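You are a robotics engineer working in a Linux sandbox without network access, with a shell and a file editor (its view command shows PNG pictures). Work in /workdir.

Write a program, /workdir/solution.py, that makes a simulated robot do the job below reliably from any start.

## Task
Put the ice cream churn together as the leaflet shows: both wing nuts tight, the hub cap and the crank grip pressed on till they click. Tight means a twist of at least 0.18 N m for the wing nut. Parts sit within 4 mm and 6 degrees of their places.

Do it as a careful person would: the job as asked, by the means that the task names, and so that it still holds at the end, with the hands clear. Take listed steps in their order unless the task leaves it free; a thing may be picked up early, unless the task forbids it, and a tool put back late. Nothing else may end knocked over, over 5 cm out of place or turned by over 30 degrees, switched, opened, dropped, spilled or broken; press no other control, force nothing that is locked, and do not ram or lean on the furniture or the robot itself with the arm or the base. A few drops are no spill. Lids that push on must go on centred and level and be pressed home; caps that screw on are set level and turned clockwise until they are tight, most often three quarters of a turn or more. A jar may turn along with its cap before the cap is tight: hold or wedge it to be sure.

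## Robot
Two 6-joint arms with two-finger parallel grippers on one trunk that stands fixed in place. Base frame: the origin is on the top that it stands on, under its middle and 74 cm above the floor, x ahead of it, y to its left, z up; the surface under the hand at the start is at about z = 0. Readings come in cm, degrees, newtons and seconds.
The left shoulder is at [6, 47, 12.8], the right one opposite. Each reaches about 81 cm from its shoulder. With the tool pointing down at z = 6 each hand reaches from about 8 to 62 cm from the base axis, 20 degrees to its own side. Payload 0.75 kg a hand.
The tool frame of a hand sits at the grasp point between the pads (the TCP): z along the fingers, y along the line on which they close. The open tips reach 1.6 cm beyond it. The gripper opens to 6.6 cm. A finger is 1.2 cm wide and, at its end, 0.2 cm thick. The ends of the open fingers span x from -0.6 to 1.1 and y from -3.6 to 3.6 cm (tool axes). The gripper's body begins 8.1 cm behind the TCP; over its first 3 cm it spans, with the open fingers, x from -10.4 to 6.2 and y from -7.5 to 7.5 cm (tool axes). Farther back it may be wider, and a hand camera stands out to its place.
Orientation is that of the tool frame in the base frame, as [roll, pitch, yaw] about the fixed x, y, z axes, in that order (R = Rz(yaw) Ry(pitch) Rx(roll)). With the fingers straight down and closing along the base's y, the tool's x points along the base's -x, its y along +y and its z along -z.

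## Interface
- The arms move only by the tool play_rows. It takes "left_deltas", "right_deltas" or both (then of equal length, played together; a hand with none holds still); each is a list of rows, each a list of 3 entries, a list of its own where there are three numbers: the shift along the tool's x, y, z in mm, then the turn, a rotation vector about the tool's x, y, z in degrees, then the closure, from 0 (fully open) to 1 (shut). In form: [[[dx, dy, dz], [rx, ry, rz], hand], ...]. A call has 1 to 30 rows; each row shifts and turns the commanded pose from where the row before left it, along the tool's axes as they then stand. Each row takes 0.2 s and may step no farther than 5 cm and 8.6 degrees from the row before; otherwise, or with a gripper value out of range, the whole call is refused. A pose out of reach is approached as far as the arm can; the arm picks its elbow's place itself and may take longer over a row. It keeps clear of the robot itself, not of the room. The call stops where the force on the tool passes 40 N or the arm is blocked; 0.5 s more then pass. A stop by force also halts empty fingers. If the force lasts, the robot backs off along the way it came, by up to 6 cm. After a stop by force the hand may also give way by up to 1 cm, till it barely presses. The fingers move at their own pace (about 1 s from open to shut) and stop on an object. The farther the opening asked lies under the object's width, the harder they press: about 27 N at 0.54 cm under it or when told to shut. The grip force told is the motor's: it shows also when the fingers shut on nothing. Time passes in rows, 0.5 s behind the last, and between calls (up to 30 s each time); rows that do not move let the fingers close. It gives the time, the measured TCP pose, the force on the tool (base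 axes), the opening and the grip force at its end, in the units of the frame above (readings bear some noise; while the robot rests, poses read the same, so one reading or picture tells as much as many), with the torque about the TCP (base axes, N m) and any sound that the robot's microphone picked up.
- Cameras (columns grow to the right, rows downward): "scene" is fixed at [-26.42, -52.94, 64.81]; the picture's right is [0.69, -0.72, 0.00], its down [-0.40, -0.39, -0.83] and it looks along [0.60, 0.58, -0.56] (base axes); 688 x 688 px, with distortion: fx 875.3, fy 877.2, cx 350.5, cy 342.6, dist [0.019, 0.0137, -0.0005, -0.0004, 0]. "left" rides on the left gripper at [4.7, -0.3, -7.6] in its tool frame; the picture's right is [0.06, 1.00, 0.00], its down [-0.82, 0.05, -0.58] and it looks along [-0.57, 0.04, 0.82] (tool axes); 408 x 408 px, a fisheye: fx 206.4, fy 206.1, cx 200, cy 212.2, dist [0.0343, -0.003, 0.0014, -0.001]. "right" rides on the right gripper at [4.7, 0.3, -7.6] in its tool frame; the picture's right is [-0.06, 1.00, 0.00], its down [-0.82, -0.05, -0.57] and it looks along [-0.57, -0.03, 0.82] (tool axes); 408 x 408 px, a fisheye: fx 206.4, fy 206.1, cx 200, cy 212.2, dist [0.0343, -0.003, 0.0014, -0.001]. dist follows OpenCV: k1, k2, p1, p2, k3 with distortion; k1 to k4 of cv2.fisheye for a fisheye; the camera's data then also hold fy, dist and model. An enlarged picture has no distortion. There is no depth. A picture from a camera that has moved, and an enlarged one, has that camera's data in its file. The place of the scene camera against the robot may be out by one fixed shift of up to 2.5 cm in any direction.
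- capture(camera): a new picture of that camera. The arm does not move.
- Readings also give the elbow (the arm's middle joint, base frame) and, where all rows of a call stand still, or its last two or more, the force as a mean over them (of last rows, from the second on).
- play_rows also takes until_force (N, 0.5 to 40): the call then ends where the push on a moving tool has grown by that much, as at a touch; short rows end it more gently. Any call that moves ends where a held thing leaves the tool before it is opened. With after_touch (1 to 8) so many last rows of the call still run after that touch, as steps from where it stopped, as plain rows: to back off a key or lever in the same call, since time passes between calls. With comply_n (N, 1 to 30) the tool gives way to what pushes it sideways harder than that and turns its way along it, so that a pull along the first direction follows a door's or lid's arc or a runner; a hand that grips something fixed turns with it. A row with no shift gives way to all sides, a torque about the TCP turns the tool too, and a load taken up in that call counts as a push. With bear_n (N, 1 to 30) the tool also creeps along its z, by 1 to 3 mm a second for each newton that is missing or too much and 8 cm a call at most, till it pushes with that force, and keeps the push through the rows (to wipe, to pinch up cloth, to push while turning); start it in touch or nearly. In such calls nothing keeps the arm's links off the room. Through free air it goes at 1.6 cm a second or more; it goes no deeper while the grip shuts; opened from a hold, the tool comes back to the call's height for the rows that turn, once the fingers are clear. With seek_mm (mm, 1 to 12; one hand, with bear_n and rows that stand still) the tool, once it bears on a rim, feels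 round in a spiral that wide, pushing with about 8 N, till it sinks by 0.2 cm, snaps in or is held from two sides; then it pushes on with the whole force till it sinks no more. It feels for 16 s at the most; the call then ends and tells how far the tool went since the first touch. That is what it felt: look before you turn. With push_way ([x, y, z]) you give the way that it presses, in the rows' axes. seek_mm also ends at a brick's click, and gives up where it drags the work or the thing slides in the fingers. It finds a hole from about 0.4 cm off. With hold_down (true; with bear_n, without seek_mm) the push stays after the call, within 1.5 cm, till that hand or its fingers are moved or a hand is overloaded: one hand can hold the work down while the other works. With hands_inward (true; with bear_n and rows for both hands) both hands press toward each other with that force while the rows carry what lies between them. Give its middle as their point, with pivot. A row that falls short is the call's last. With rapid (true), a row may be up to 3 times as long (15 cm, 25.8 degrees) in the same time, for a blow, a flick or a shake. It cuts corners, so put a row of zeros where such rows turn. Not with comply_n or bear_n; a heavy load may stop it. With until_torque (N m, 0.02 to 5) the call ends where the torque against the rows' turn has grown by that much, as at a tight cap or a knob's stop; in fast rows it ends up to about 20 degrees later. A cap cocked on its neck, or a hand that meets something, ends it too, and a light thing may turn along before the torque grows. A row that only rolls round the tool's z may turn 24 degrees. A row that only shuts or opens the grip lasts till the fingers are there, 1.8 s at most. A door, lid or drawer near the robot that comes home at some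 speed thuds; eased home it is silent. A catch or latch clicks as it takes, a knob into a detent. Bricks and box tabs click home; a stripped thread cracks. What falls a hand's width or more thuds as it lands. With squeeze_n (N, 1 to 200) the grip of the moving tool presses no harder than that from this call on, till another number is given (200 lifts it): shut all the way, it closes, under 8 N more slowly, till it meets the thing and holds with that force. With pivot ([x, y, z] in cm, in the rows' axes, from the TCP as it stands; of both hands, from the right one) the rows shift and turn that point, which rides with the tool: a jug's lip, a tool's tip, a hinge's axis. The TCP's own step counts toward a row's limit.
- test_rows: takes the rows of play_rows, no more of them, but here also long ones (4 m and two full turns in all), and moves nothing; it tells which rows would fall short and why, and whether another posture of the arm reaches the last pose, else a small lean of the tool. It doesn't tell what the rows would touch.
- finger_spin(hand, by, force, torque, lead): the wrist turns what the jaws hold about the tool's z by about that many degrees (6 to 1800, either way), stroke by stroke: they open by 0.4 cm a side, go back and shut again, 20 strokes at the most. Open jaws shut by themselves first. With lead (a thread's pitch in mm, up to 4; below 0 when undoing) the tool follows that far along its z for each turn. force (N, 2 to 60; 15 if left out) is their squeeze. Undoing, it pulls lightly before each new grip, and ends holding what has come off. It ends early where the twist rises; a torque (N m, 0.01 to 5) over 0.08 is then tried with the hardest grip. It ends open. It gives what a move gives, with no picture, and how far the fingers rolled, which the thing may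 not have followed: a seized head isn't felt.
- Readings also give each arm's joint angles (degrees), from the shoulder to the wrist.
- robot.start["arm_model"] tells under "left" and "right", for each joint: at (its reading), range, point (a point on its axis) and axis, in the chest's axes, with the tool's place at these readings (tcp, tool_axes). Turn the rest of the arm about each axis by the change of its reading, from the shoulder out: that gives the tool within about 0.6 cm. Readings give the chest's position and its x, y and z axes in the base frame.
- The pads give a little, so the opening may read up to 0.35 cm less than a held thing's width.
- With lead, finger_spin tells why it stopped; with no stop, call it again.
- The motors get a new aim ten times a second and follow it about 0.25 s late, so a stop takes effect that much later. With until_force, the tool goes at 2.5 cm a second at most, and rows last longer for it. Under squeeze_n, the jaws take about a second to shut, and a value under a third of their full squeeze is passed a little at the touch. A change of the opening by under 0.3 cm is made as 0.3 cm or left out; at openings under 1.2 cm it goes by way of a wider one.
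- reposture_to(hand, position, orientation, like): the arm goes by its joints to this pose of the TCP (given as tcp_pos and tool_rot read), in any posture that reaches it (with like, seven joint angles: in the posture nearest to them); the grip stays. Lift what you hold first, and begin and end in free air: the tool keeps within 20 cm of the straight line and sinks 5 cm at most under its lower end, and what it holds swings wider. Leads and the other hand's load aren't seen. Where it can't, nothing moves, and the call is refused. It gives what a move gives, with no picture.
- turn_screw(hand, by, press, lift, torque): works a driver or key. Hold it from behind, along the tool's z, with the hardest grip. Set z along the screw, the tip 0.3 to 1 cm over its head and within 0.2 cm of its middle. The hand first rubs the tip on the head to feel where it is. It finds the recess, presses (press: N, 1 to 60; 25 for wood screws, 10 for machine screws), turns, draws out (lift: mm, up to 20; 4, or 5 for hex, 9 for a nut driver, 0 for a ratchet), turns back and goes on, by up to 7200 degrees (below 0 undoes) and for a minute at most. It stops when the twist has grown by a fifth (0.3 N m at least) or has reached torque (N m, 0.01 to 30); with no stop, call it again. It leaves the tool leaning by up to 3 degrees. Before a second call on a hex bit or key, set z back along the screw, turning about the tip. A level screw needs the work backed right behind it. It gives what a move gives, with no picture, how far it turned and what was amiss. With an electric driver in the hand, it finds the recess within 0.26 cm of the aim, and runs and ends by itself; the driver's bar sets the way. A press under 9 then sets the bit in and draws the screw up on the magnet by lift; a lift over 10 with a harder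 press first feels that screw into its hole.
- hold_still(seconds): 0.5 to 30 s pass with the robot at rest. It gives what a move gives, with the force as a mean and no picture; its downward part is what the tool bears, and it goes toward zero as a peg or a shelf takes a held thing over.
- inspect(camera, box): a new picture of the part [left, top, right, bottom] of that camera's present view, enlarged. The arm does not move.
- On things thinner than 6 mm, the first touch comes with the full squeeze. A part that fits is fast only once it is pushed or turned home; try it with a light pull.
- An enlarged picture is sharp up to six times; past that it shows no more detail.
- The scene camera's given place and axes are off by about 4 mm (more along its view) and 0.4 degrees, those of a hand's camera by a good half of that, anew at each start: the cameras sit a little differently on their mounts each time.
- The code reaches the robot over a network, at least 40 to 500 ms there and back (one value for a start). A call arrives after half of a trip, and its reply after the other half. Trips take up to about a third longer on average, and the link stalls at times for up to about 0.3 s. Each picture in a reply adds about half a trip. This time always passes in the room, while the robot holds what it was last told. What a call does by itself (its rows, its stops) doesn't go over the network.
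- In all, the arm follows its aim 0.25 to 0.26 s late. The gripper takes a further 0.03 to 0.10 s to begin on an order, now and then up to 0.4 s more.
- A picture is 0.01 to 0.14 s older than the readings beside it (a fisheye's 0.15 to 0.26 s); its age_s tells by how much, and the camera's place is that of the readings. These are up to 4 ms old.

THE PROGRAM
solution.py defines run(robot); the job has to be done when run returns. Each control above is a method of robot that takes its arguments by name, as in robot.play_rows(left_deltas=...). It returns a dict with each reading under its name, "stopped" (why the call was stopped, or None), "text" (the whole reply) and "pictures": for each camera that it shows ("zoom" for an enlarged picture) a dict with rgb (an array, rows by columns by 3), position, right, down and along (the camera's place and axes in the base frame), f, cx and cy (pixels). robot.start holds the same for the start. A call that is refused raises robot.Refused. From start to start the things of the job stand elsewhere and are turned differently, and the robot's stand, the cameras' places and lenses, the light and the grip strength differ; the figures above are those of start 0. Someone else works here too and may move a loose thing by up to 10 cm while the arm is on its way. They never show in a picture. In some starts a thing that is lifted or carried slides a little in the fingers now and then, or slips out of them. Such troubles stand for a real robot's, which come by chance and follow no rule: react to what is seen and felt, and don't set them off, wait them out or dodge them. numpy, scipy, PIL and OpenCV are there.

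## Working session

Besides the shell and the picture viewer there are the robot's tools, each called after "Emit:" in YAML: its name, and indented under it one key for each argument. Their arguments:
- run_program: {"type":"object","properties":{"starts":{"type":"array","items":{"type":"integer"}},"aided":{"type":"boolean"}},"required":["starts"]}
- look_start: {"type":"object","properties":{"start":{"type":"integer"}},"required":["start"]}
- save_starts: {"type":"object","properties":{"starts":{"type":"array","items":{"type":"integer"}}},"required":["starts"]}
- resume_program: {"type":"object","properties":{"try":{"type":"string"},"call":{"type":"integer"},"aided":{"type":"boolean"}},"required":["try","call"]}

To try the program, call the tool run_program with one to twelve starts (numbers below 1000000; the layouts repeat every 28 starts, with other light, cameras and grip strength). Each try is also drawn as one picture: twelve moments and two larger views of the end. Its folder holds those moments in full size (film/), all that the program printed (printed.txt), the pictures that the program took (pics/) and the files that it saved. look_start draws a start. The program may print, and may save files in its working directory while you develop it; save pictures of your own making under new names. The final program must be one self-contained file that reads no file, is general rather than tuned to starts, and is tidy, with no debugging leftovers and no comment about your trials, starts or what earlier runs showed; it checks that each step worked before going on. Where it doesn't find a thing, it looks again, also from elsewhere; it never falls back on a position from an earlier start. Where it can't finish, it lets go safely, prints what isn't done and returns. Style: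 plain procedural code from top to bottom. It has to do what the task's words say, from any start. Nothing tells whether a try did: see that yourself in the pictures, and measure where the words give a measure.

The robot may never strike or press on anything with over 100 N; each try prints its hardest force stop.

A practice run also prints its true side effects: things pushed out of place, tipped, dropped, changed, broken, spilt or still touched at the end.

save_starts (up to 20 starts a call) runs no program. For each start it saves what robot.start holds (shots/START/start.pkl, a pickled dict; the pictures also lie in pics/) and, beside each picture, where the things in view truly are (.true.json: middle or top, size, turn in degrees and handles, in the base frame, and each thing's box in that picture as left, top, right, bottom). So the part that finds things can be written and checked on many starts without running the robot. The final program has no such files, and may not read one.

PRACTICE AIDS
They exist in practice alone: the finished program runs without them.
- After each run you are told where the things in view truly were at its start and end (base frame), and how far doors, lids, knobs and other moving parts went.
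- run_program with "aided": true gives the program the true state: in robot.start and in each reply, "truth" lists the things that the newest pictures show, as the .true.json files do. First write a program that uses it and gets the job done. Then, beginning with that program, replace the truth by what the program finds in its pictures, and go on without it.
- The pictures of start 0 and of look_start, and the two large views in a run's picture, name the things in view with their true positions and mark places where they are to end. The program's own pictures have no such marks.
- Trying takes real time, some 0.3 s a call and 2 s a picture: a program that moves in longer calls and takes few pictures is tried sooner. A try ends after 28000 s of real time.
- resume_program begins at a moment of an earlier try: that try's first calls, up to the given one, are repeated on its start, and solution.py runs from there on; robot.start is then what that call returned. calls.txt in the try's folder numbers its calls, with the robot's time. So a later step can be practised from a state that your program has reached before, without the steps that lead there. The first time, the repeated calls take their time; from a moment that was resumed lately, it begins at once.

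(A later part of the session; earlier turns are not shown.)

```bash
cd /workdir; ls; wc -l parts/*.py dev/*.py; cat parts/a_geometry.py parts/b_models.py
```

```text
build.py
cal.py
cal2.py
dev
dims.json
dims.py
dims2.py
fing.py
mont.py
parts
pics
runs
shots
solution.py
src
start0
  166 parts/a_geometry.py
  172 parts/b_models.py
  190 parts/c_edges.py
  182 parts/d_belief.py
  168 parts/e_planning.py
  178 parts/f_motion.py
   71 parts/h_skills.py
   41 dev/common.py
   32 dev/fr.py
   66 dev/hooks.py
    9 dev/lib.py
    4 dev/m.py
   20 dev/t1.py
    9 dev/t2.py
   45 dev/t3.py
   18 dev/t4.py
   36 dev/x1.py
   40 dev/x2.py
 1447 total
"""Put the ice cream churn together with two arms.

Every part has a model whose edges are fitted to the pictures. One Kalman filter keeps the places of the
parts together with the errors of the cameras and arms. Lengths are in cm, angles in degrees.
"""
import cv2
import numpy as np
from scipy.spatial.transform import Rotation

rad, deg = np.radians, np.degrees


# ---------------------------------------------------------------- poses: 4 x 4 matrices, or stacks of them

def shift(x, y=None, z=None):
    p = np.asarray(x, float) if y is None else np.stack(np.broadcast_arrays(x, y, z), -1)
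    T = np.tile(np.eye(4), p.shape[:-1] + (1, 1))
    T[..., :3, 3] = p
    return T


def about(i, j, angle):
    a = rad(angle)
    T = np.tile(np.eye(4), np.shape(a) + (1, 1))
    T[..., i, i] = T[..., j, j] = np.cos(a)
    T[..., j, i], T[..., i, j] = np.sin(a), -np.sin(a)
    return T


def rx(angle):
    return about(1, 2, angle)


def ry(angle):
    return about(2, 0, angle)


def rz(angle):
    return about(0, 1, angle)


def pose(R, p=(0, 0, 0)):
    T = shift(p)
    T[:3, :3] = R[:3, :3]
    return T


def inv(T):
    return np.linalg.inv(T)


def apply(T, P):
    return np.asarray(P) @ T[:3, :3].T + T[:3, 3]


def norm(v):
    return np.linalg.norm(v, axis=-1)


def unit(v):
    return np.asarray(v) / (norm(v)[..., None] + 1e-12)


def wrap(angle, period=360):
    return (angle + period / 2) % period - period / 2


def turn(vector):
    return pose(cv2.Rodrigues(rad(np.asarray(vector, float)))[0])


def turn_of(T):
    return Rotation.from_matrix(T[:3, :3]).as_rotvec(degrees=True)


def heading(v):
    return deg(np.arctan2(v[..., 1], v[..., 0]))


def lean(T):
    """The angle between a frame's z axis and the vertical."""
    return deg(np.arccos(np.clip(T[..., 2, 2], -1, 1)))


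def skew(v):
    return np.array([[0, -v[2], v[1]], [v[2], 0, -v[0]], [-v[1], v[0], 0]])


def twist(x):
    """The pose that a screw motion (shift, turn in radians) leads to."""
    a, K = norm(x[3:]) + 1e-6, skew(x[3:])
    carry = np.eye(3) + (1 - np.cos(a)) / a ** 2 * K + (a - np.sin(a)) / a ** 3 * K @ K
    return pose(turn(deg(x[3:])), carry @ x[:3])


def adjoint(T):
    """Carries a twist from the frame T into its parent frame."""
    R = T[:3, :3]
    return np.block([[R, skew(T[:3, 3]) @ R], [np.zeros((3, 3)), R]])


def spread(T, length, angle):
    """Six twists: shifts along the axes of T and turns about them, of the given sizes."""
    return adjoint(T) * np.r_[np.broadcast_to(length, 3), rad(np.broadcast_to(angle, 3))]


def between(A, B, parts):
    """Poses on the straight way from A to B, at these parts of it."""
    v = turn_of(inv(A) @ B)
    return np.array([pose(A @ turn(v * t), A[:3, 3] + (B[:3, 3] - A[:3, 3]) * t) for t in parts])


# ---------------------------------------------------------------- the arms

HANDS = ('left', 'right')
SHOULDER = {'left': np.array([6, 47, 12.8]), 'right': np.array([6, -47, 12.8])}
UPPER_ARM, FOREARM, WRIST_TO_TCP = 30.594, 30.0, 20.0
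JOINT_LOW = np.array([-170, -75, 16, -160, 14, -170])
JOINT_HIGH = np.array([170, 77, 158, 160, 121, 170])
JOINT_AXES = (2, 1, 1, 2, 1, 2)
FULL_OPENING = 6.6


def links(hand, q):
    """The frames of the six joints; the last one lies at the TCP."""
    waist = shift(SHOULDER[hand]) @ rz(q[..., 0])
    shoulder = waist @ ry(q[..., 1])
    elbow = shoulder @ shift(0, 0, UPPER_ARM) @ ry(q[..., 2])
    forearm = elbow @ shift(0, 0, FOREARM) @ rz(q[..., 3])
    wrist = forearm @ ry(q[..., 4])
    return waist, shoulder, elbow, forearm, wrist, wrist @ rz(q[..., 5]) @ shift(0, 0, WRIST_TO_TCP)


def forward(hand, q):
    return links(hand, q)[5]


def inverse(hand, T):
    """Joint angles for tool poses; beyond its reach the arm comes out stretched, which is out of range."""
    w = T[..., :3, 3] - T[..., :3, 2] * WRIST_TO_TCP - SHOULDER[hand]
    d, waist = norm(w), heading(w)
    elbow = deg(np.arccos(np.clip((d * d - UPPER_ARM ** 2 - FOREARM ** 2) / (2 * UPPER_ARM * FOREARM), -1, 1)))
    rise = np.arccos(np.clip((d * d + UPPER_ARM ** 2 - FOREARM ** 2) / (2 * UPPER_ARM * d), -1, 1))
    shoulder = deg(np.arctan2(norm(w[..., :2]), w[..., 2]) - rise)
    M = ry(-shoulder - elbow) @ rz(-waist) @ T
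    roll = deg(np.arctan2(M[..., 2, 1], -M[..., 2, 0]))
    return np.stack([waist, shoulder, elbow, heading(M[..., :3, 2]), lean(M), roll], -1)


def joint_room(q):
    """How far the joints are from the nearest end of their range."""
    return np.minimum(q - JOINT_LOW, JOINT_HIGH - q).min(-1)


def joint_twists(hand, q):
    """The tool's twist in the base frame for one degree of each joint."""
    return rad(np.stack([adjoint(F)[:, 3 + k] for F, k in zip(links(hand, q), JOINT_AXES)], 1))


def read_pose(reply, hand):
    return pose(Rotation.from_euler('xyz', reply[hand + '_tool_rot'], degrees=True).as_matrix(), reply[hand + '_tcp_pos'])


def pointing(bearing, tilt):
    """A tool that points down, tilted toward a bearing; a positive tilt lowers the camera's side."""
    return rz(bearing) @ ry(180 - np.asarray(tilt))


# ---------------------------------------------------------------- meshes, for the edges that a camera sees

def circle(r, x=0.0, n=32):
    t = np.arange(n) * 2 * np.pi / n
    return r * (1 + (np.pi / n) ** 2 / 3) * np.stack([np.cos(t), np.sin(t)], 1) + [x, 0]


def slab(hx, hy, r=0.0, x=0.0, y=0.0):
    """The outline of a rectangle of these half sizes, with corners of radius r."""
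    n = 6 if r else 1
    t = np.concatenate([np.linspace(0, np.pi / 2, n) + i * np.pi / 2 for i in range(4)])
    corners = np.repeat([[1, 1], [-1, 1], [-1, -1], [1, -1]], n, 0) * [hx - r, hy - r]
    return corners + r * np.stack([np.cos(t), np.sin(t)], 1) + [x, y]


def level(outline, z):
    return np.column_stack([outline, np.full(len(outline), z)])


def loft(rings, hides=True):
    """A skin over rings of points. Each edge names its two points and its two faces."""
    rings = np.array(rings, float)
    a = np.arange(rings.shape[0] * rings.shape[1]).reshape(rings.shape[:2])
    b = np.roll(a, -1, 1)
    faces = np.stack([a[:-1], b[:-1], b[1:], a[1:]], -1).reshape(-1, 4)
    edges = np.vstack([np.stack([a[1:-1], b[1:-1], a[:-2], a[1:-1]], -1).reshape(-1, 4),
                       np.stack([a[:-1], a[1:], a[:-1], np.roll(a[:-1], 1, 1)], -1).reshape(-1, 4)])
    return dict(points=rings.reshape(-1, 3), faces=faces, edges=edges, hides=np.full(len(faces), hides))


def capped(rings):
    ends = [ring.mean(0) + (ring - ring.mean(0)) * 1e-3 for ring in (rings[0], rings[-1])]
    return loft([ends[0], *rings, ends[1]])


def lathe(*profile, x=0.0, n=32):
    return loft([level(circle(max(r, 1e-3), x, n), z) for r, z in profile])


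def prism(outline, z0, z1):
    return capped([level(outline, z0), level(outline, z1)])


def hole(outline, z0, z1):
    wider = outline + (outline - outline.mean(0)) * 0.05
    return loft([level(wider, z1), level(outline, z1), level(outline, z0), level(wider, z0)], hides=False)


def moved(piece, T):
    return dict(piece, points=apply(T, piece['points']))


def mesh(*pieces):
    first_point = np.cumsum([0] + [len(p['points']) for p in pieces])
    first_face = np.cumsum([0] + [len(p['faces']) for p in pieces])
    V = np.vstack([p['points'] for p in pieces])
    F = np.vstack([p['faces'] + i for p, i in zip(pieces, first_point)])
    E = np.vstack([p['edges'] + [i, i, j, j] for p, i, j in zip(pieces, first_point, first_face)])
    N = unit(1e6 * np.cross(V[F[:, 2]] - V[F[:, 0]], V[F[:, 3]] - V[F[:, 1]]))
    middle = (V.min(0) + V.max(0)) / 2
    return dict(points=V, faces=F, edges=E, normals=N, offsets=(N * V[F].mean(1)).sum(1),
                hides=np.concatenate([p['hides'] for p in pieces]), sharp=(N[E[:, 2]] * N[E[:, 3]]).sum(1) < 0.91,
                middle=middle, radius=norm(V - middle).max())


# ---------------------------------------------------------------- the parts; each has its origin under its axis

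STUD_X, STUD_TOP, CRANK_THROW, LEAFLET_SLOPE = 8.2, 17.56, 5.0, 60.0
WING = np.array([(0.74, 0.17), (1.19, 0.32), (1.78, 1.11), (1.77, 1.69), (1.49, 1.93), (1.12, 1.78), (0.68, 0.98)])
PADDLE = (prism(slab(0.355, 0.2, x=2.175), 0, 9.07), prism(slab(0.71, 0.2, x=1.11), 0, 0.78),
          prism(slab(0.71, 0.2, x=1.11), 8.1, 8.9))
MESHES = {
    'tub': mesh(lathe((0, 0.1), (6.58, 0.1), (6.58, 1.05), (5.72, 1.05), (5.86, 2.78), (5.89, 2.78), (5.97, 3.78),
                      (5.94, 3.78), (6.24, 7.6), (6.27, 7.6), (6.35, 8.6), (6.32, 8.6), (6.4, 9.68), (5.52, 9.68),
                      (4.8, 1.05), (0, 1.05), n=48),
                lathe((4.32, 1.2), (4.32, 3.12), (3.5, 3.12), (3.1, 1.9), (3.1, 1.2)),
                *[prism(slab(0.88, 1.05, 0.2, x), 0.3, 15.38) for x in (STUD_X, -STUD_X)],
                *[lathe((0.3, 15.38), (0.3, 17.41), (0.18, STUD_TOP), (0, STUD_TOP), x=x, n=16) for x in (STUD_X, -STUD_X)]),
    'can': mesh(lathe((0, 0), (2.945, 0), (2.945, 11.52), (2.71, 11.52), (2.71, 0.3), (0, 0.3), n=48)),
    'dasher': mesh(lathe((0, 0), (0.5, 0), (0.5, 15.48), (0, 15.48), n=24), prism(slab(0.34, 0.34), 15.48, 16.85),
                   lathe((0.3, 16.85), (0.3, 17.85), (0.22, 17.95), (0, 17.95), n=16),
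                   *[moved(piece, rz(a)) for piece in PADDLE for a in (0, 90, 180, 270)]),
    'lid': mesh(lathe((0.54, 0.1), (0.54, 0), (2.52, 0), (2.52, 0.6), (3.0, 0.6), (3.0, 0.91), (1.2, 0.91), (1.2, 2.19),
                      (0.54, 2.19), (0.54, 0.1), n=40)),
    'bridge': mesh(prism(slab(9.585, 1.683, 0.81), 0, 1.08), hole(circle(1.0), 0, 1.08),
                   *[hole(circle(0.365, x, 24), 0, 1.08) for x in (STUD_X, -STUD_X)]),
    'bush': mesh(lathe((0.6, 0.1), (0.6, 0), (0.91, 0), (0.91, 1.0), (1.342, 1.0), (1.342, 2.01), (0.6, 2.01), (0.6, 0.1))),
    'nut': mesh(lathe((0.41, 0.1), (0.41, 0), (0.78, 0), (0.78, 1.0), (0.41, 1.0), (0.41, 0.1)),
                *[moved(prism(WING, -0.19, 0.19), rz(a) @ rx(90)) for a in (0, 180)]),
    'crank': mesh(lathe((0, 0), (1.187, 0), (1.187, 1.35), (0, 1.35)), hole(slab(0.376, 0.376), 0, 1.35),
                  prism(slab(2.86, 0.72, 0.719, 2.86), 0, 0.7),
                  lathe((0.4, 0.7), (0.4, 2.66), (0.32, 2.74), (0, 2.74), x=CRANK_THROW, n=24)),
    'cap': mesh(lathe((0, 0), (0.942, 0), (0.942, 1.39), (0.6, 1.69), (0, 1.69))),
    'grip': mesh(lathe((0, 1.5), (0.42, 1.5), (0.42, 0), (1.05, 0), (1.055, 2.12), (1.3, 3.0), (1.2, 3.7), (0.7, 4.1), (0, 4.1))),
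    'block': mesh(prism(slab(8.5, 4.0, 0.3), 0, 2.4)),
    'leaflet': mesh(moved(prism(slab(21, 15.0, y=15.0), -0.3, 0), rx(LEAFLET_SLOPE))),
}

# The room that each takes up, as rounded boxes: x of the middle, half length, half width, corner radius, bottom, top.
BOXES = {
    'tub': [(0, 6.5, 6.5, 6.5, 0, 9.7), *[(x, 0.9, 1.05, 0.2, 0, 15.4) for x in (STUD_X, -STUD_X)],
            *[(x, 0.3, 0.3, 0.3, 15.4, STUD_TOP) for x in (STUD_X, -STUD_X)]],
    'can': [(0, 2.95, 2.95, 2.95, 0, 11.55)],
    'dasher': [(0, 2.55, 2.55, 2.55, 0, 9.1), (0, 0.5, 0.5, 0.5, 9.1, 17.95)],
    'lid': [(0, 3, 3, 3, 0, 0.91), (0, 1.2, 1.2, 1.2, 0.91, 2.2)],
    'bridge': [(0, 9.6, 1.7, 0.8, 0, 1.08)],
    'bush': [(0, 1.35, 1.35, 1.35, 0, 2.0)],
    'nut': [(0, 0.78, 0.78, 0.78, 0, 1.0), (0, 1.78, 0.2, 0.1, 0.5, 1.93)],
    'crank': [(0, 1.19, 1.19, 1.19, 0, 1.35), (2.86, 2.86, 0.72, 0.7, 0, 0.7), (CRANK_THROW, 0.4, 0.4, 0.4, 0.7, 2.75)],
    'cap': [(0, 0.95, 0.95, 0.95, 0, 1.7)],
    'grip': [(0, 1.05, 1.05, 1.05, 0, 2.3), (0, 1.3, 1.3, 1.3, 2.3, 4.1)],
    'block': [(0, 8.5, 4.0, 0.3, 0, 2.4)],
}
ROUND = ('can', 'lid', 'bush', 'cap', 'grip')


def kind(name):
    return name.split()[-1]


# ---------------------------------------------------------------- the hands

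# Sections of a finger in the tool's frame: z, its span in x, and its span in y beyond half the opening.
FINGER = np.array([(-7.4, -2.6, 1.9, 0.55, 3.2), (-5.4, -2.5, 2.5, 0.45, 3.5), (-4.1, -2.1, 2.8, 0.4, 3.5),
                   (-3.2, -1.65, 1.86, 0.38, 2.18), (-1.4, -0.98, 1.5, 0.18, 1.35), (1.6, -0.14, 0.9, 0.0, 0.02)])
# Balls (x, y, z, radius) that cover the rail, the camera, its unused twin mount and the wrist; and the mast.
HAND_BALLS = np.array([(x, y, -9.4, 2.0) for x in (-1.2, 1.2) for y in np.linspace(-6, 6, 7)]
                      + [(5.1, 0, -8.6, 1.6), (3.4, 0, -10.2, 1.6), (-9.2, 1, -11.2, 3.3), (-9.2, -1, -11.2, 3.3),
                         (-5, 0, -12, 2.5), (0, 0, -12.8, 3.6), (0, 0, -16.5, 3.9), (0, 0, -20, 4.6)])
MAST_BALLS = np.array([(-0.22 * z, 0, z, 5.3 if z < 8 else 2.8) for z in np.arange(1.0, 70, 3)])
CAMERA_MOUNT = {'left': shift(4.717, -0.285, -7.548) @ turn([-28.072, -26.426, 83.634]),
                'right': shift(4.694, 0.29, -7.531) @ turn([-26.864, -28.53, 90.214])}


def finger_rings(opening, side, sections=FINGER, fat=0.0):
    return [level(slab((x1 - x0) / 2 + fat, (y1 - y0) / 2 + fat, 0, (x0 + x1) / 2, side * (opening + y0 + y1) / 2), z)
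            for z, x0, x1, y0, y1 in sections]


def finger_mesh(opening, fat=0.0):
    return mesh(*[capped(finger_rings(opening, side, fat=fat)) for side in (1, -1)])


def fingertip_mesh(opening):
    return mesh(*[loft(finger_rings(opening, side, FINGER[-3:])) for side in (1, -1)],
                *[capped(finger_rings(opening, side, FINGER[[-1, -1]] + [[-0.02, 0, 0, 0, 0], [0] * 5])) for side in (1, -1)])


def hand_balls(opening):
    """Points on the fingers and balls round the rest of the hand."""
    heights = (1.6, 1.1, 0.5, -0.3, -1.4, -2.4, -3.4, -4.5, -5.6, -6.6)
    sections = np.array([np.interp(heights, FINGER[:, 0], column) for column in FINGER.T]).T
    corners = np.array([ring for side in (1, -1) for ring in finger_rings(opening, side, sections)])
    points = np.concatenate([corners, (corners + np.roll(corners, 1, 1)) / 2]).reshape(-1, 3)
    return np.vstack([level(points, 0), HAND_BALLS])


def arm_balls(hand, q):
    """Balls along the upper arm and the forearm, in the base frame."""
    _, shoulder, elbow, wrist = [F[..., None, :3, 3] for F in links(hand, q)[:4]]
    t = np.linspace(0, 1, 8)[:-1, None]
    middles = np.concatenate([shoulder + (elbow - shoulder) * t, elbow + (wrist - elbow) * t], -2)
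    radii = np.array([5, 4.5, 4.5, 5, 5.5, 6.5, 7, 6.5, 5, 4.3, 4.3, 4, 3.7, 3.7])[:, None]
    return np.concatenate([middles, np.broadcast_to(radii, middles.shape[:-1] + (1,))], -1)


def carried(T, balls):
    """The balls, moved by a pose or by each of a stack of poses."""
    middles = balls[:, :3] @ np.swapaxes(T[..., :3, :3], -1, -2) + T[..., None, :3, 3]
    return np.concatenate([middles, np.broadcast_to(balls[:, 3:], middles.shape[:-1] + (1,))], -1)
```

```bash
cd /workdir; cat parts/c_edges.py parts/d_belief.py
```

```text
# ---------------------------------------------------------------- fitting a mesh to a picture

TONES = np.array([[1 / 3, 1 / 3, 1 / 3], [1.5, -1.5, 0], [0.6, 0.6, -1.2]], np.float32).T


def given_pose(picture):
    U, _, V = np.linalg.svd(np.array([picture['right'], picture['down'], picture['along']]).T)
    return pose(U @ V, picture['position'])


def pixels(picture, X):
    """Where points, given in the camera's frame, show in its picture."""
    d = picture.get('dist')
    if picture.get('model') == 'fisheye':
        r = norm(X[..., :2]) + 1e-12
        t = np.arctan2(r, X[..., 2])
        s = t * np.polyval([d[3], d[2], d[1], d[0], 1], t * t) / r
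        x, y = X[..., 0] * s, X[..., 1] * s
    else:
        depth = np.maximum(X[..., 2], 1e-3)
        x, y = X[..., 0] / depth, X[..., 1] / depth
        if d is not None:
            r2 = np.minimum(x * x + y * y, 2)
            k = np.polyval([d[4], d[1], d[0], 1], r2)
            x, y = (x * k + 2 * d[2] * x * y + d[3] * (r2 + 2 * x * x), y * k + d[2] * (r2 + 2 * y * y) + 2 * d[3] * x * y)
    return np.stack([picture['f'] * x + picture['cx'], picture.get('fy', picture['f']) * y + picture['cy']], -1)


def in_view(picture, X, border=3):
    u = pixels(picture, X)
    inside = ((u > border) & (u < len(picture['rgb']) - 1 - border)).all(-1)
    return inside & (X[..., 2] > 0.45 * norm(X))


def pixel_rates(picture, X):
    """How the points' pixels move with a twist in the camera's frame (points x 2 x 6)."""
    rates = np.stack([(pixels(picture, X + e) - pixels(picture, X - e)) / 2e-3 for e in np.eye(3) * 1e-3], -1)
    return np.concatenate([rates, np.cross(X[:, None], rates)], -1)


def behind_mesh(X, shape, T):
    """Which points does the mesh hide? The points and its pose are in the camera's frame."""
    hidden = np.zeros(len(X), bool)
    if not behind_balls(X, np.r_[apply(T, shape['middle']), shape['radius']][None]).any():
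        return hidden
    f = np.flatnonzero(shape['hides'] & (shape['normals'] @ inv(T)[:3, 3] > shape['offsets']))
    quads = apply(T, shape['points'])[shape['faces'][f]]
    u = (X[:, :2] / np.maximum(X[:, 2:], 1e-3)).astype(np.float32)
    w = (quads[..., :2] / np.maximum(quads[..., 2:], 1e-3)).astype(np.float32)
    low, high = w.min(1), w.max(1)
    near = (low <= u.max(0)).all(1) & (high >= u.min(0)).all(1) & (quads[..., 2].max(1) > 0)
    quads, low, high, f = quads[near], low[near], high[near], f[near]
    i, j = np.nonzero((u[:, :1] >= low[:, 0]) & (u[:, :1] <= high[:, 0]) & (u[:, 1:] >= low[:, 1]) & (u[:, 1:] <= high[:, 1]))
    inside = (np.einsum('nkc,nc->nk', np.cross(quads, np.roll(quads, -1, 1))[j], X[i]) <= 0).all(1)
    depth = ((X[i] - quads[j, 0]) * (shape['normals'][f[j]] @ T[:3, :3].T)).sum(1)
    hidden[i[inside & (depth < -0.004)]] = True
    return hidden


def behind_balls(X, balls):
    along = np.clip(unit(X) @ balls[:, :3].T, 0, norm(X)[:, None])
    return (norm(unit(X)[:, None] * along[..., None] - balls[:, :3]) < balls[:, 3]).any(1)


def outline(picture, shape, T, meshes=(), balls=np.zeros((0, 4)), most=250):
    """Points on the edges that the camera sees of a mesh, and the edges' directions, in the mesh's frame."""
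    E = shape['edges']
    front = shape['normals'] @ inv(T)[:3, 3] > shape['offsets']
    E = E[(front[E[:, 2]] != front[E[:, 3]]) | (shape['sharp'] & front[E[:, 2]])]
    A, B = shape['points'][E[:, 0]], shape['points'][E[:, 1]]
    XA, XB = apply(T, A), apply(T, B)
    length = np.minimum(norm(pixels(picture, XA) - pixels(picture, XB)), 1500) * (np.minimum(XA, XB)[:, 2] > 0.5) + 1e-6
    total = np.cumsum(length)
    t = np.arange(1.5, total[-1], max(3, total[-1] / (5 * most)))
    i = np.searchsorted(total, t)
    P, D = B[i] + (A - B)[i] * ((total[i] - t) / length[i])[:, None], unit(B - A)[i]
    X = apply(T, P + 0.004 * unit(shape['normals'][E[i, 2]] + shape['normals'][E[i, 3]]))
    keep = np.flatnonzero(in_view(picture, X))
    keep = keep[~behind_balls(X[keep], balls)]
    for other, place in [(shape, T), *meshes]:
        keep = keep[~behind_mesh(X[keep], other, place)]
    if len(keep) > most:
        keep = keep[np.linspace(0, len(keep) - 1, most).astype(int)]
    return P[keep], D[keep]


def edge_pixels(picture, T, P, D):
    """The pixels of edge points and the edges' normals there."""
    u = pixels(picture, apply(T, P))
    return u, unit(pixels(picture, apply(T, P + 0.01 * D)) - u)[:, ::-1] * [1, -1]


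def smooth(picture):
    if 'smooth' not in picture:
        picture['smooth'] = cv2.GaussianBlur(picture['rgb'].astype(np.float32), (0, 0), 0.75) + 14
    return picture['smooth']


def tone_steps(picture, u, n, reach):
    """The four sharpest steps of tone along each normal: their offsets and strengths."""
    s = np.arange(-reach - 3, reach + 3.1, 0.5)
    sideways = n[:, None, None, ::-1] * [-1, 1] * np.linspace(-3, 3, 5)[:, None, None]
    grid = (u[:, None, None] + n[:, None, None] * s[:, None] + sideways).astype(np.float32).reshape(len(u), -1, 2)
    rows = cv2.remap(smooth(picture), grid, None, cv2.INTER_LINEAR, borderMode=cv2.BORDER_REPLICATE)
    rows = rows.reshape(len(u), 5, len(s), 3).mean(1)
    mean = cv2.GaussianBlur((rows[:, 3:] + rows[:, :-3]) / 2, (31, 1), 5, borderType=cv2.BORDER_REPLICATE)
    step = norm((rows[:, 3:] - rows[:, :-3]) / mean @ TONES)
    shading = np.minimum(cv2.blur(step, (21, 1), borderType=cv2.BORDER_REPLICATE), 0.04)[:, 1:-1]
    before, here, after = step[:, :-2], step[:, 1:-1], step[:, 2:]
    strength = np.maximum(here - shading - 0.006, 0) * ((here > before) & (here >= after))
    offset = s[1:-4] + 0.75 + 0.25 * (before - after) / np.minimum(before + after - 2 * here, -1e-9) * (strength > 0)
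    best = np.argsort(-strength, 1)[:, :4]
    return np.take_along_axis(offset, best, 1), np.take_along_axis(strength / (strength + 0.04), best, 1)


def edge_maps(picture, shrink):
    """For twelve directions of the normal, how strong an edge lies at each pixel of the shrunk picture."""
    if ('edges', shrink) not in picture:
        tones = np.log(smooth(picture)) @ TONES
        tones[..., 1:] = cv2.GaussianBlur(np.ascontiguousarray(tones[..., 1:]), (0, 0), 0.6)
        tones = cv2.resize(tones, None, fx=1 / shrink, fy=1 / shrink, interpolation=cv2.INTER_AREA)
        gx, gy = cv2.Sobel(tones, -1, 1, 0, scale=0.25), cv2.Sobel(tones, -1, 0, 1, scale=0.25)
        xx, yy, xy = (gx * gx).sum(2), (gy * gy).sum(2), (gx * gy).sum(2)
        step, angle = np.sqrt(xx + yy), np.arctan2(2 * xy, xx - yy)
        step = np.maximum(step - np.minimum(cv2.blur(step, (9, 9)), 0.05) - 0.008, 0)
        maps = [step / (step + 0.04) * np.maximum(np.cos(angle - k * np.pi / 6), 0) ** 3 for k in range(12)]
        picture['edges', shrink] = np.stack([cv2.GaussianBlur(cv2.dilate(m, np.ones((3, 3))), (0, 0), 0.8) for m in maps])
    return picture['edges', shrink]


def slide(picture, u, n, steps, shrink):
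    """How well the edge points match for each shift of up to so many steps of the shrunk picture."""
    maps = edge_maps(picture, shrink)
    if picture.get(('padded', shrink), (-1,))[0] < steps:
        picture['padded', shrink] = steps, np.pad(maps, ((0, 0), (steps, steps), (steps, steps)), constant_values=0.15)
    pad, padded = picture['padded', shrink]
    corners = np.clip(np.round((u + 0.5) / shrink - 0.5).astype(int), 0, maps.shape[1] - 1) + pad - steps
    score = np.zeros((2 * steps + 1, 2 * steps + 1), np.float32)
    for (x, y), k in zip(corners, np.round(heading(n) / 15).astype(int) % 12):
        score += padded[k, y:y + 2 * steps + 1, x:x + 2 * steps + 1]
    return score / len(u)


def rough_fit(picture, T, A, P, D):
    """Searches the poses twist(A y) T on a grid, for y of unit spread. Gives the best y and its grain in pixels."""
    u, n = edge_pixels(picture, T, P, D)
    rates = pixel_rates(picture, apply(T, P)) @ A
    gain = np.linalg.pinv(rates.mean(0), 1e-3)
    bending = np.einsum('nc,nck->nk', n, rates - rates @ gain @ rates.mean(0))
    _, sizes, modes = np.linalg.svd(bending / np.sqrt(len(P)), full_matrices=False)
    reach = 3 * np.linalg.norm(rates.mean(0), 2)
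    if reach < 4 and sizes[0] < 1.5:
        return np.zeros(6), 1
    shrink = int(np.clip(min(max(reach / 20, sizes[0] / 2), np.ptp(u, axis=0).max() / 28), 1, 6))
    steps = int(min(reach / shrink + 2, 70))
    shifts = np.stack(np.meshgrid(*[np.arange(-steps, steps + 1) * shrink] * 2), -1) @ gain.T
    counts = np.minimum((1.1 * sizes[:3] / shrink + 0.4).astype(int), (4, 2, 1))
    axes = [np.arange(-k, k + 1) * 2.4 / (k + 0.5) for k in counts]
    best = -np.inf, None
    for y in np.stack(np.meshgrid(*axes), -1).reshape(-1, 3) @ modes[:3]:
        if norm(y) < 3:
            score = slide(picture, *edge_pixels(picture, twist(A @ y) @ T, P, D), steps, shrink)
            score = score - 0.008 * ((shifts + y) ** 2).sum(-1)
            if score.max() > best[0]:
                best = score.max(), y + shifts.reshape(-1, 6)[score.argmax()]
    return best[1], shrink


def fine_fit(picture, shape, T, A, blockers, y, grain):
    """Draws the edges onto the picture's. Gives y, its information and the share of edges met."""
    widths = [w for w in (7, 5, 3.5, 2.5) if w < 1.5 * grain + 1.2] + [1.8, 1.3, 1.0, 0.8]
    for k, width in enumerate(widths):
        if k % 2 == 0 or width < 1:
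            P, D = outline(picture, shape, twist(A @ y) @ T, *blockers)
            if len(P) < 12:
                return y, np.eye(6), None
            u, n = edge_pixels(picture, twist(A @ y) @ T, P, D)
            offsets, strengths = tone_steps(picture, u, n, int(2.5 * width) + 1)
        for _ in range(3):
            X = apply(twist(A @ y) @ T, P)
            gaps = offsets - ((pixels(picture, X) - u) * n).sum(1)[:, None]
            pulls = strengths ** 2 * np.exp(-0.5 * (gaps / width) ** 2)
            gap, met = (pulls * gaps).sum(1) / (pulls.sum(1) + 1e-12), pulls.sum(1) / (pulls.sum(1) + 0.15)
            J = np.einsum('nc,nck->nk', n, pixel_rates(picture, X)) @ A
            weighted = J.T * met / (3 + width ** 2)
            information = np.eye(6) + weighted @ J
            y = y + np.linalg.solve(information, weighted @ gap - y)
    return y, information, float(met.mean())


# ---------------------------------------------------------------- what is believed about the room

# Each frame has a pose in its parent frame and six rows of the filter's square root for that pose's error.
PARTS = ('can', 'dasher', 'lid', 'bridge', 'bush', 'first nut', 'second nut', 'crank', 'cap', 'grip')
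THINGS = ('tub', 'block', 'leaflet') + PARTS
FRAMES = ('scene',) + tuple(hand + end for hand in HANDS for end in (' stand', '', ' camera', ' fingers')) + THINGS
ROWS = {name: slice(6 * i, 6 * i + 6) for i, name in enumerate(FRAMES)}
JOINT_ROWS = {hand: slice(6 * len(FRAMES) + 12 * i, 6 * len(FRAMES) + 12 * i + 12) for i, hand in enumerate(HANDS)}
root = np.zeros((6 * len(FRAMES) + 24,) * 2)
frames, arms = {}, {}
MATCH = 0.52


def weight_share(hand, q):
    """How much of its greatest load each joint bears from the arm's own weight."""
    F, twists = links(hand, q), joint_twists(hand, q)
    load = np.zeros(6)
    for point, mass, joints in ((F[2][:3, 3], 0.5, 2), (F[3][:3, 3], 0.6, 3), (apply(F[5], (0, 0, -11)), 0.4, 6)):
        load[:joints] -= mass * deg(twists[:3].T + np.cross(twists[3:].T, point))[:joints, 2]
    return load / (1, 70, 33, 3.6, 3.6, 1)


def joint_error_map(hand, q):
    """A joint's true angle differs from its reading by an offset and by its give under the arm's weight."""
    return np.hstack([np.eye(6), np.diag(weight_share(hand, q))])


def locate(name):
    """A frame's pose in the room, and its error as a twist for each of the filter's independent variables."""
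    if name is None:
        return np.eye(4), np.zeros((6, len(root)))
    T, J = locate(frames[name]['parent'])
    if name in HANDS:
        errors = joint_error_map(name, arms[name]['joints'])
        q = arms[name]['joints'] + errors @ arms[name]['errors']
        J = J + adjoint(T) @ joint_twists(name, q) @ errors @ root[JOINT_ROWS[name]]
        T = T @ forward(name, q)
    T = T @ frames[name]['pose']
    return T, J + adjoint(T) @ root[ROWS[name]]


def place_of(name):
    return locate(name)[0]


def doubt(name, other):
    """The greatest standard error of where one frame lies from another."""
    (T, J), (_, other_J) = locate(name), locate(other)
    return np.linalg.norm((adjoint(inv(T)) @ (J - other_J))[:3], 2)


def loosen(name, length, angle, about_pose=np.eye(4)):
    """Allows for a shift and a turn of these sizes that may have happened unseen."""
    extra = np.zeros((len(root), 6))
    extra[ROWS[name]] = spread(about_pose, length, angle)
    root[:] = np.linalg.qr(np.hstack([root, extra]).T, 'r').T


def assume(name, parent, T, length, angle, about_pose=np.eye(4)):
    frames[name] = dict(parent=parent, pose=T)
    root[ROWS[name]] = 0
    loosen(name, length, angle, about_pose)


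def attach(name, parent):
    """From now on the frame goes along with another one."""
    (T, J), (parent_T, parent_J) = locate(name), locate(parent)
    frames[name] = dict(parent=parent, pose=inv(parent_T) @ T)
    root[ROWS[name]] = adjoint(inv(T)) @ (J - parent_J)


def relabel(name, symmetry):
    """Describes a symmetrical part by another of its equal frames."""
    frames[name]['pose'] = frames[name]['pose'] @ symmetry
    root[ROWS[name]] = adjoint(inv(symmetry)) @ root[ROWS[name]]


def correct(step):
    for name, frame in frames.items():
        frame['pose'] = frame['pose'] @ twist(step[ROWS[name]])
    for hand in HANDS:
        arms[hand]['errors'] = arms[hand]['errors'] + step[JOINT_ROWS[hand]]


def take_joints(hand, q):
    """Notes new joint readings. The arm's small unmodelled error changes as it travels."""
    arm = arms[hand]
    arm['joints'] = q
    travel = norm(q - arm['joints_when_seen'])
    if travel > 0.3:
        kept = np.exp(-travel / 50)
        frames[hand]['pose'] = between(np.eye(4), frames[hand]['pose'], [kept])[0]
        root[ROWS[hand]] *= kept
        loosen(hand, 0.06 * np.sqrt(1 - kept ** 2), 0.14 * np.sqrt(1 - kept ** 2), shift(0, 0, -8))
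        arm['joints_when_seen'] = q


def begin_belief(start):
    frames.clear()
    root[:] = 0
    for hand in HANDS:
        T = read_pose(start, hand)
        q = inverse(hand, T)
        arms[hand] = dict(joints=q, joints_when_seen=q, errors=np.zeros(12), opening=start[hand + '_gripper_width'],
                          given_mount=inv(T) @ given_pose(start['pictures'][hand]), lens=start['pictures'][hand])
        root[JOINT_ROWS[hand], JOINT_ROWS[hand]] = np.diag([2.5] * 6 + [0.8] * 6)
    assume('scene', None, given_pose(start['pictures']['scene']), 1.2, 0.4)
    frames['scene']['lens'] = start['pictures']['scene']
    for hand in HANDS:
        assume(hand + ' stand', None, np.eye(4), 0.6, 0.3, shift(SHOULDER[hand]))
        assume(hand, hand + ' stand', np.eye(4), 0.06, 0.14, shift(0, 0, -8))
        assume(hand + ' camera', hand, CAMERA_MOUNT[hand], (0.17, 0.17, 0.3), 0.3)
        assume(hand + ' fingers', hand, np.eye(4), 0.02, 0.1)


def shape_of(name):
    return fingertip_mesh(arms[name.split()[0]]['opening']) if kind(name) == 'fingers' else MESHES[kind(name)]


def blockers_in(camera, name):
    """The meshes and balls, in the camera's frame, that may hide the named thing."""
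    view = inv(place_of(camera))
    meshes = [(shape_of(other), view @ place_of(other)) for other in THINGS if other in frames and other != name]
    balls = [np.zeros((0, 4))]
    for hand in HANDS:
        T = view @ place_of(hand)
        if name != hand + ' fingers':
            meshes.append((finger_mesh(arms[hand]['opening'], 0.07), T))
        if camera != hand + ' camera':
            balls += [carried(T, HAND_BALLS), carried(view, arm_balls(hand, arms[hand]['joints']))]
    return meshes, np.vstack(balls + [carried(view, MAST_BALLS)])


def snapshot():
    return root.copy(), {name: dict(frame) for name, frame in frames.items()}, [arms[hand]['errors'] for hand in HANDS]


def go_back(saved):
    root[:] = saved[0]
    frames.clear()
    frames.update({name: dict(frame) for name, frame in saved[1].items()})
    for hand, errors in zip(HANDS, saved[2]):
        arms[hand]['errors'] = errors


def measure(picture, name, enough=MATCH, slack=None):
    """Fits a thing to a picture and, if it matches, learns from that. Gives the share of its edges that were met, or
    None where too little of it shows. With slack (the arguments of loosen) it allows for more than was expected."""
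    shape, camera, saved = shape_of(name), picture['camera'], snapshot()
    if slack:
        loosen(*slack)
    for last in (False, False, True):
        (T, J), (C, camera_J) = locate(name), locate(camera)
        T, B = inv(C) @ T, adjoint(inv(C)) @ (J - camera_J)
        blockers = blockers_in(camera, name)
        P, D = outline(picture, shape, T, *blockers, most=120)
        score = None
        if len(P) < 16:
            break
        middle, size = apply(T, P.mean(0)), np.ptp(P, axis=0).max()
        blur = 0.008 + 0.25 * norm(middle) / picture['f']
        tipping = 0.1 + deg(blur / size)
        unsure = np.column_stack([spread(T @ shift(P.mean(0)), blur, (tipping, tipping, 4 if kind(name) in ROUND else tipping)),
                                  np.r_[middle * blur / size, 0, 0, 0]])
        A = np.linalg.cholesky(B @ B.T + unsure @ unsure.T)
        y, information, score = fine_fit(picture, shape, T, A, blockers, *rough_fit(picture, T, A, P, D))
        if score is None or norm(y) > 5:
            score = score and min(score, 0.3)
            break
        gain = np.linalg.solve(A, B).T
        step = root @ gain @ y
        done = last or max(norm(step[rows][:3]) + 15 * norm(step[rows][3:]) for rows in ROWS.values()) < 1.5
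        if score < enough * (1 if done else 0.8):
            break
        correct(step)
        if done:
            root[:] = root @ np.linalg.cholesky(np.eye(len(root)) - gain @ (np.eye(6) - inv(information)) @ gain.T)
            return score
    go_back(saved)
    return score
```

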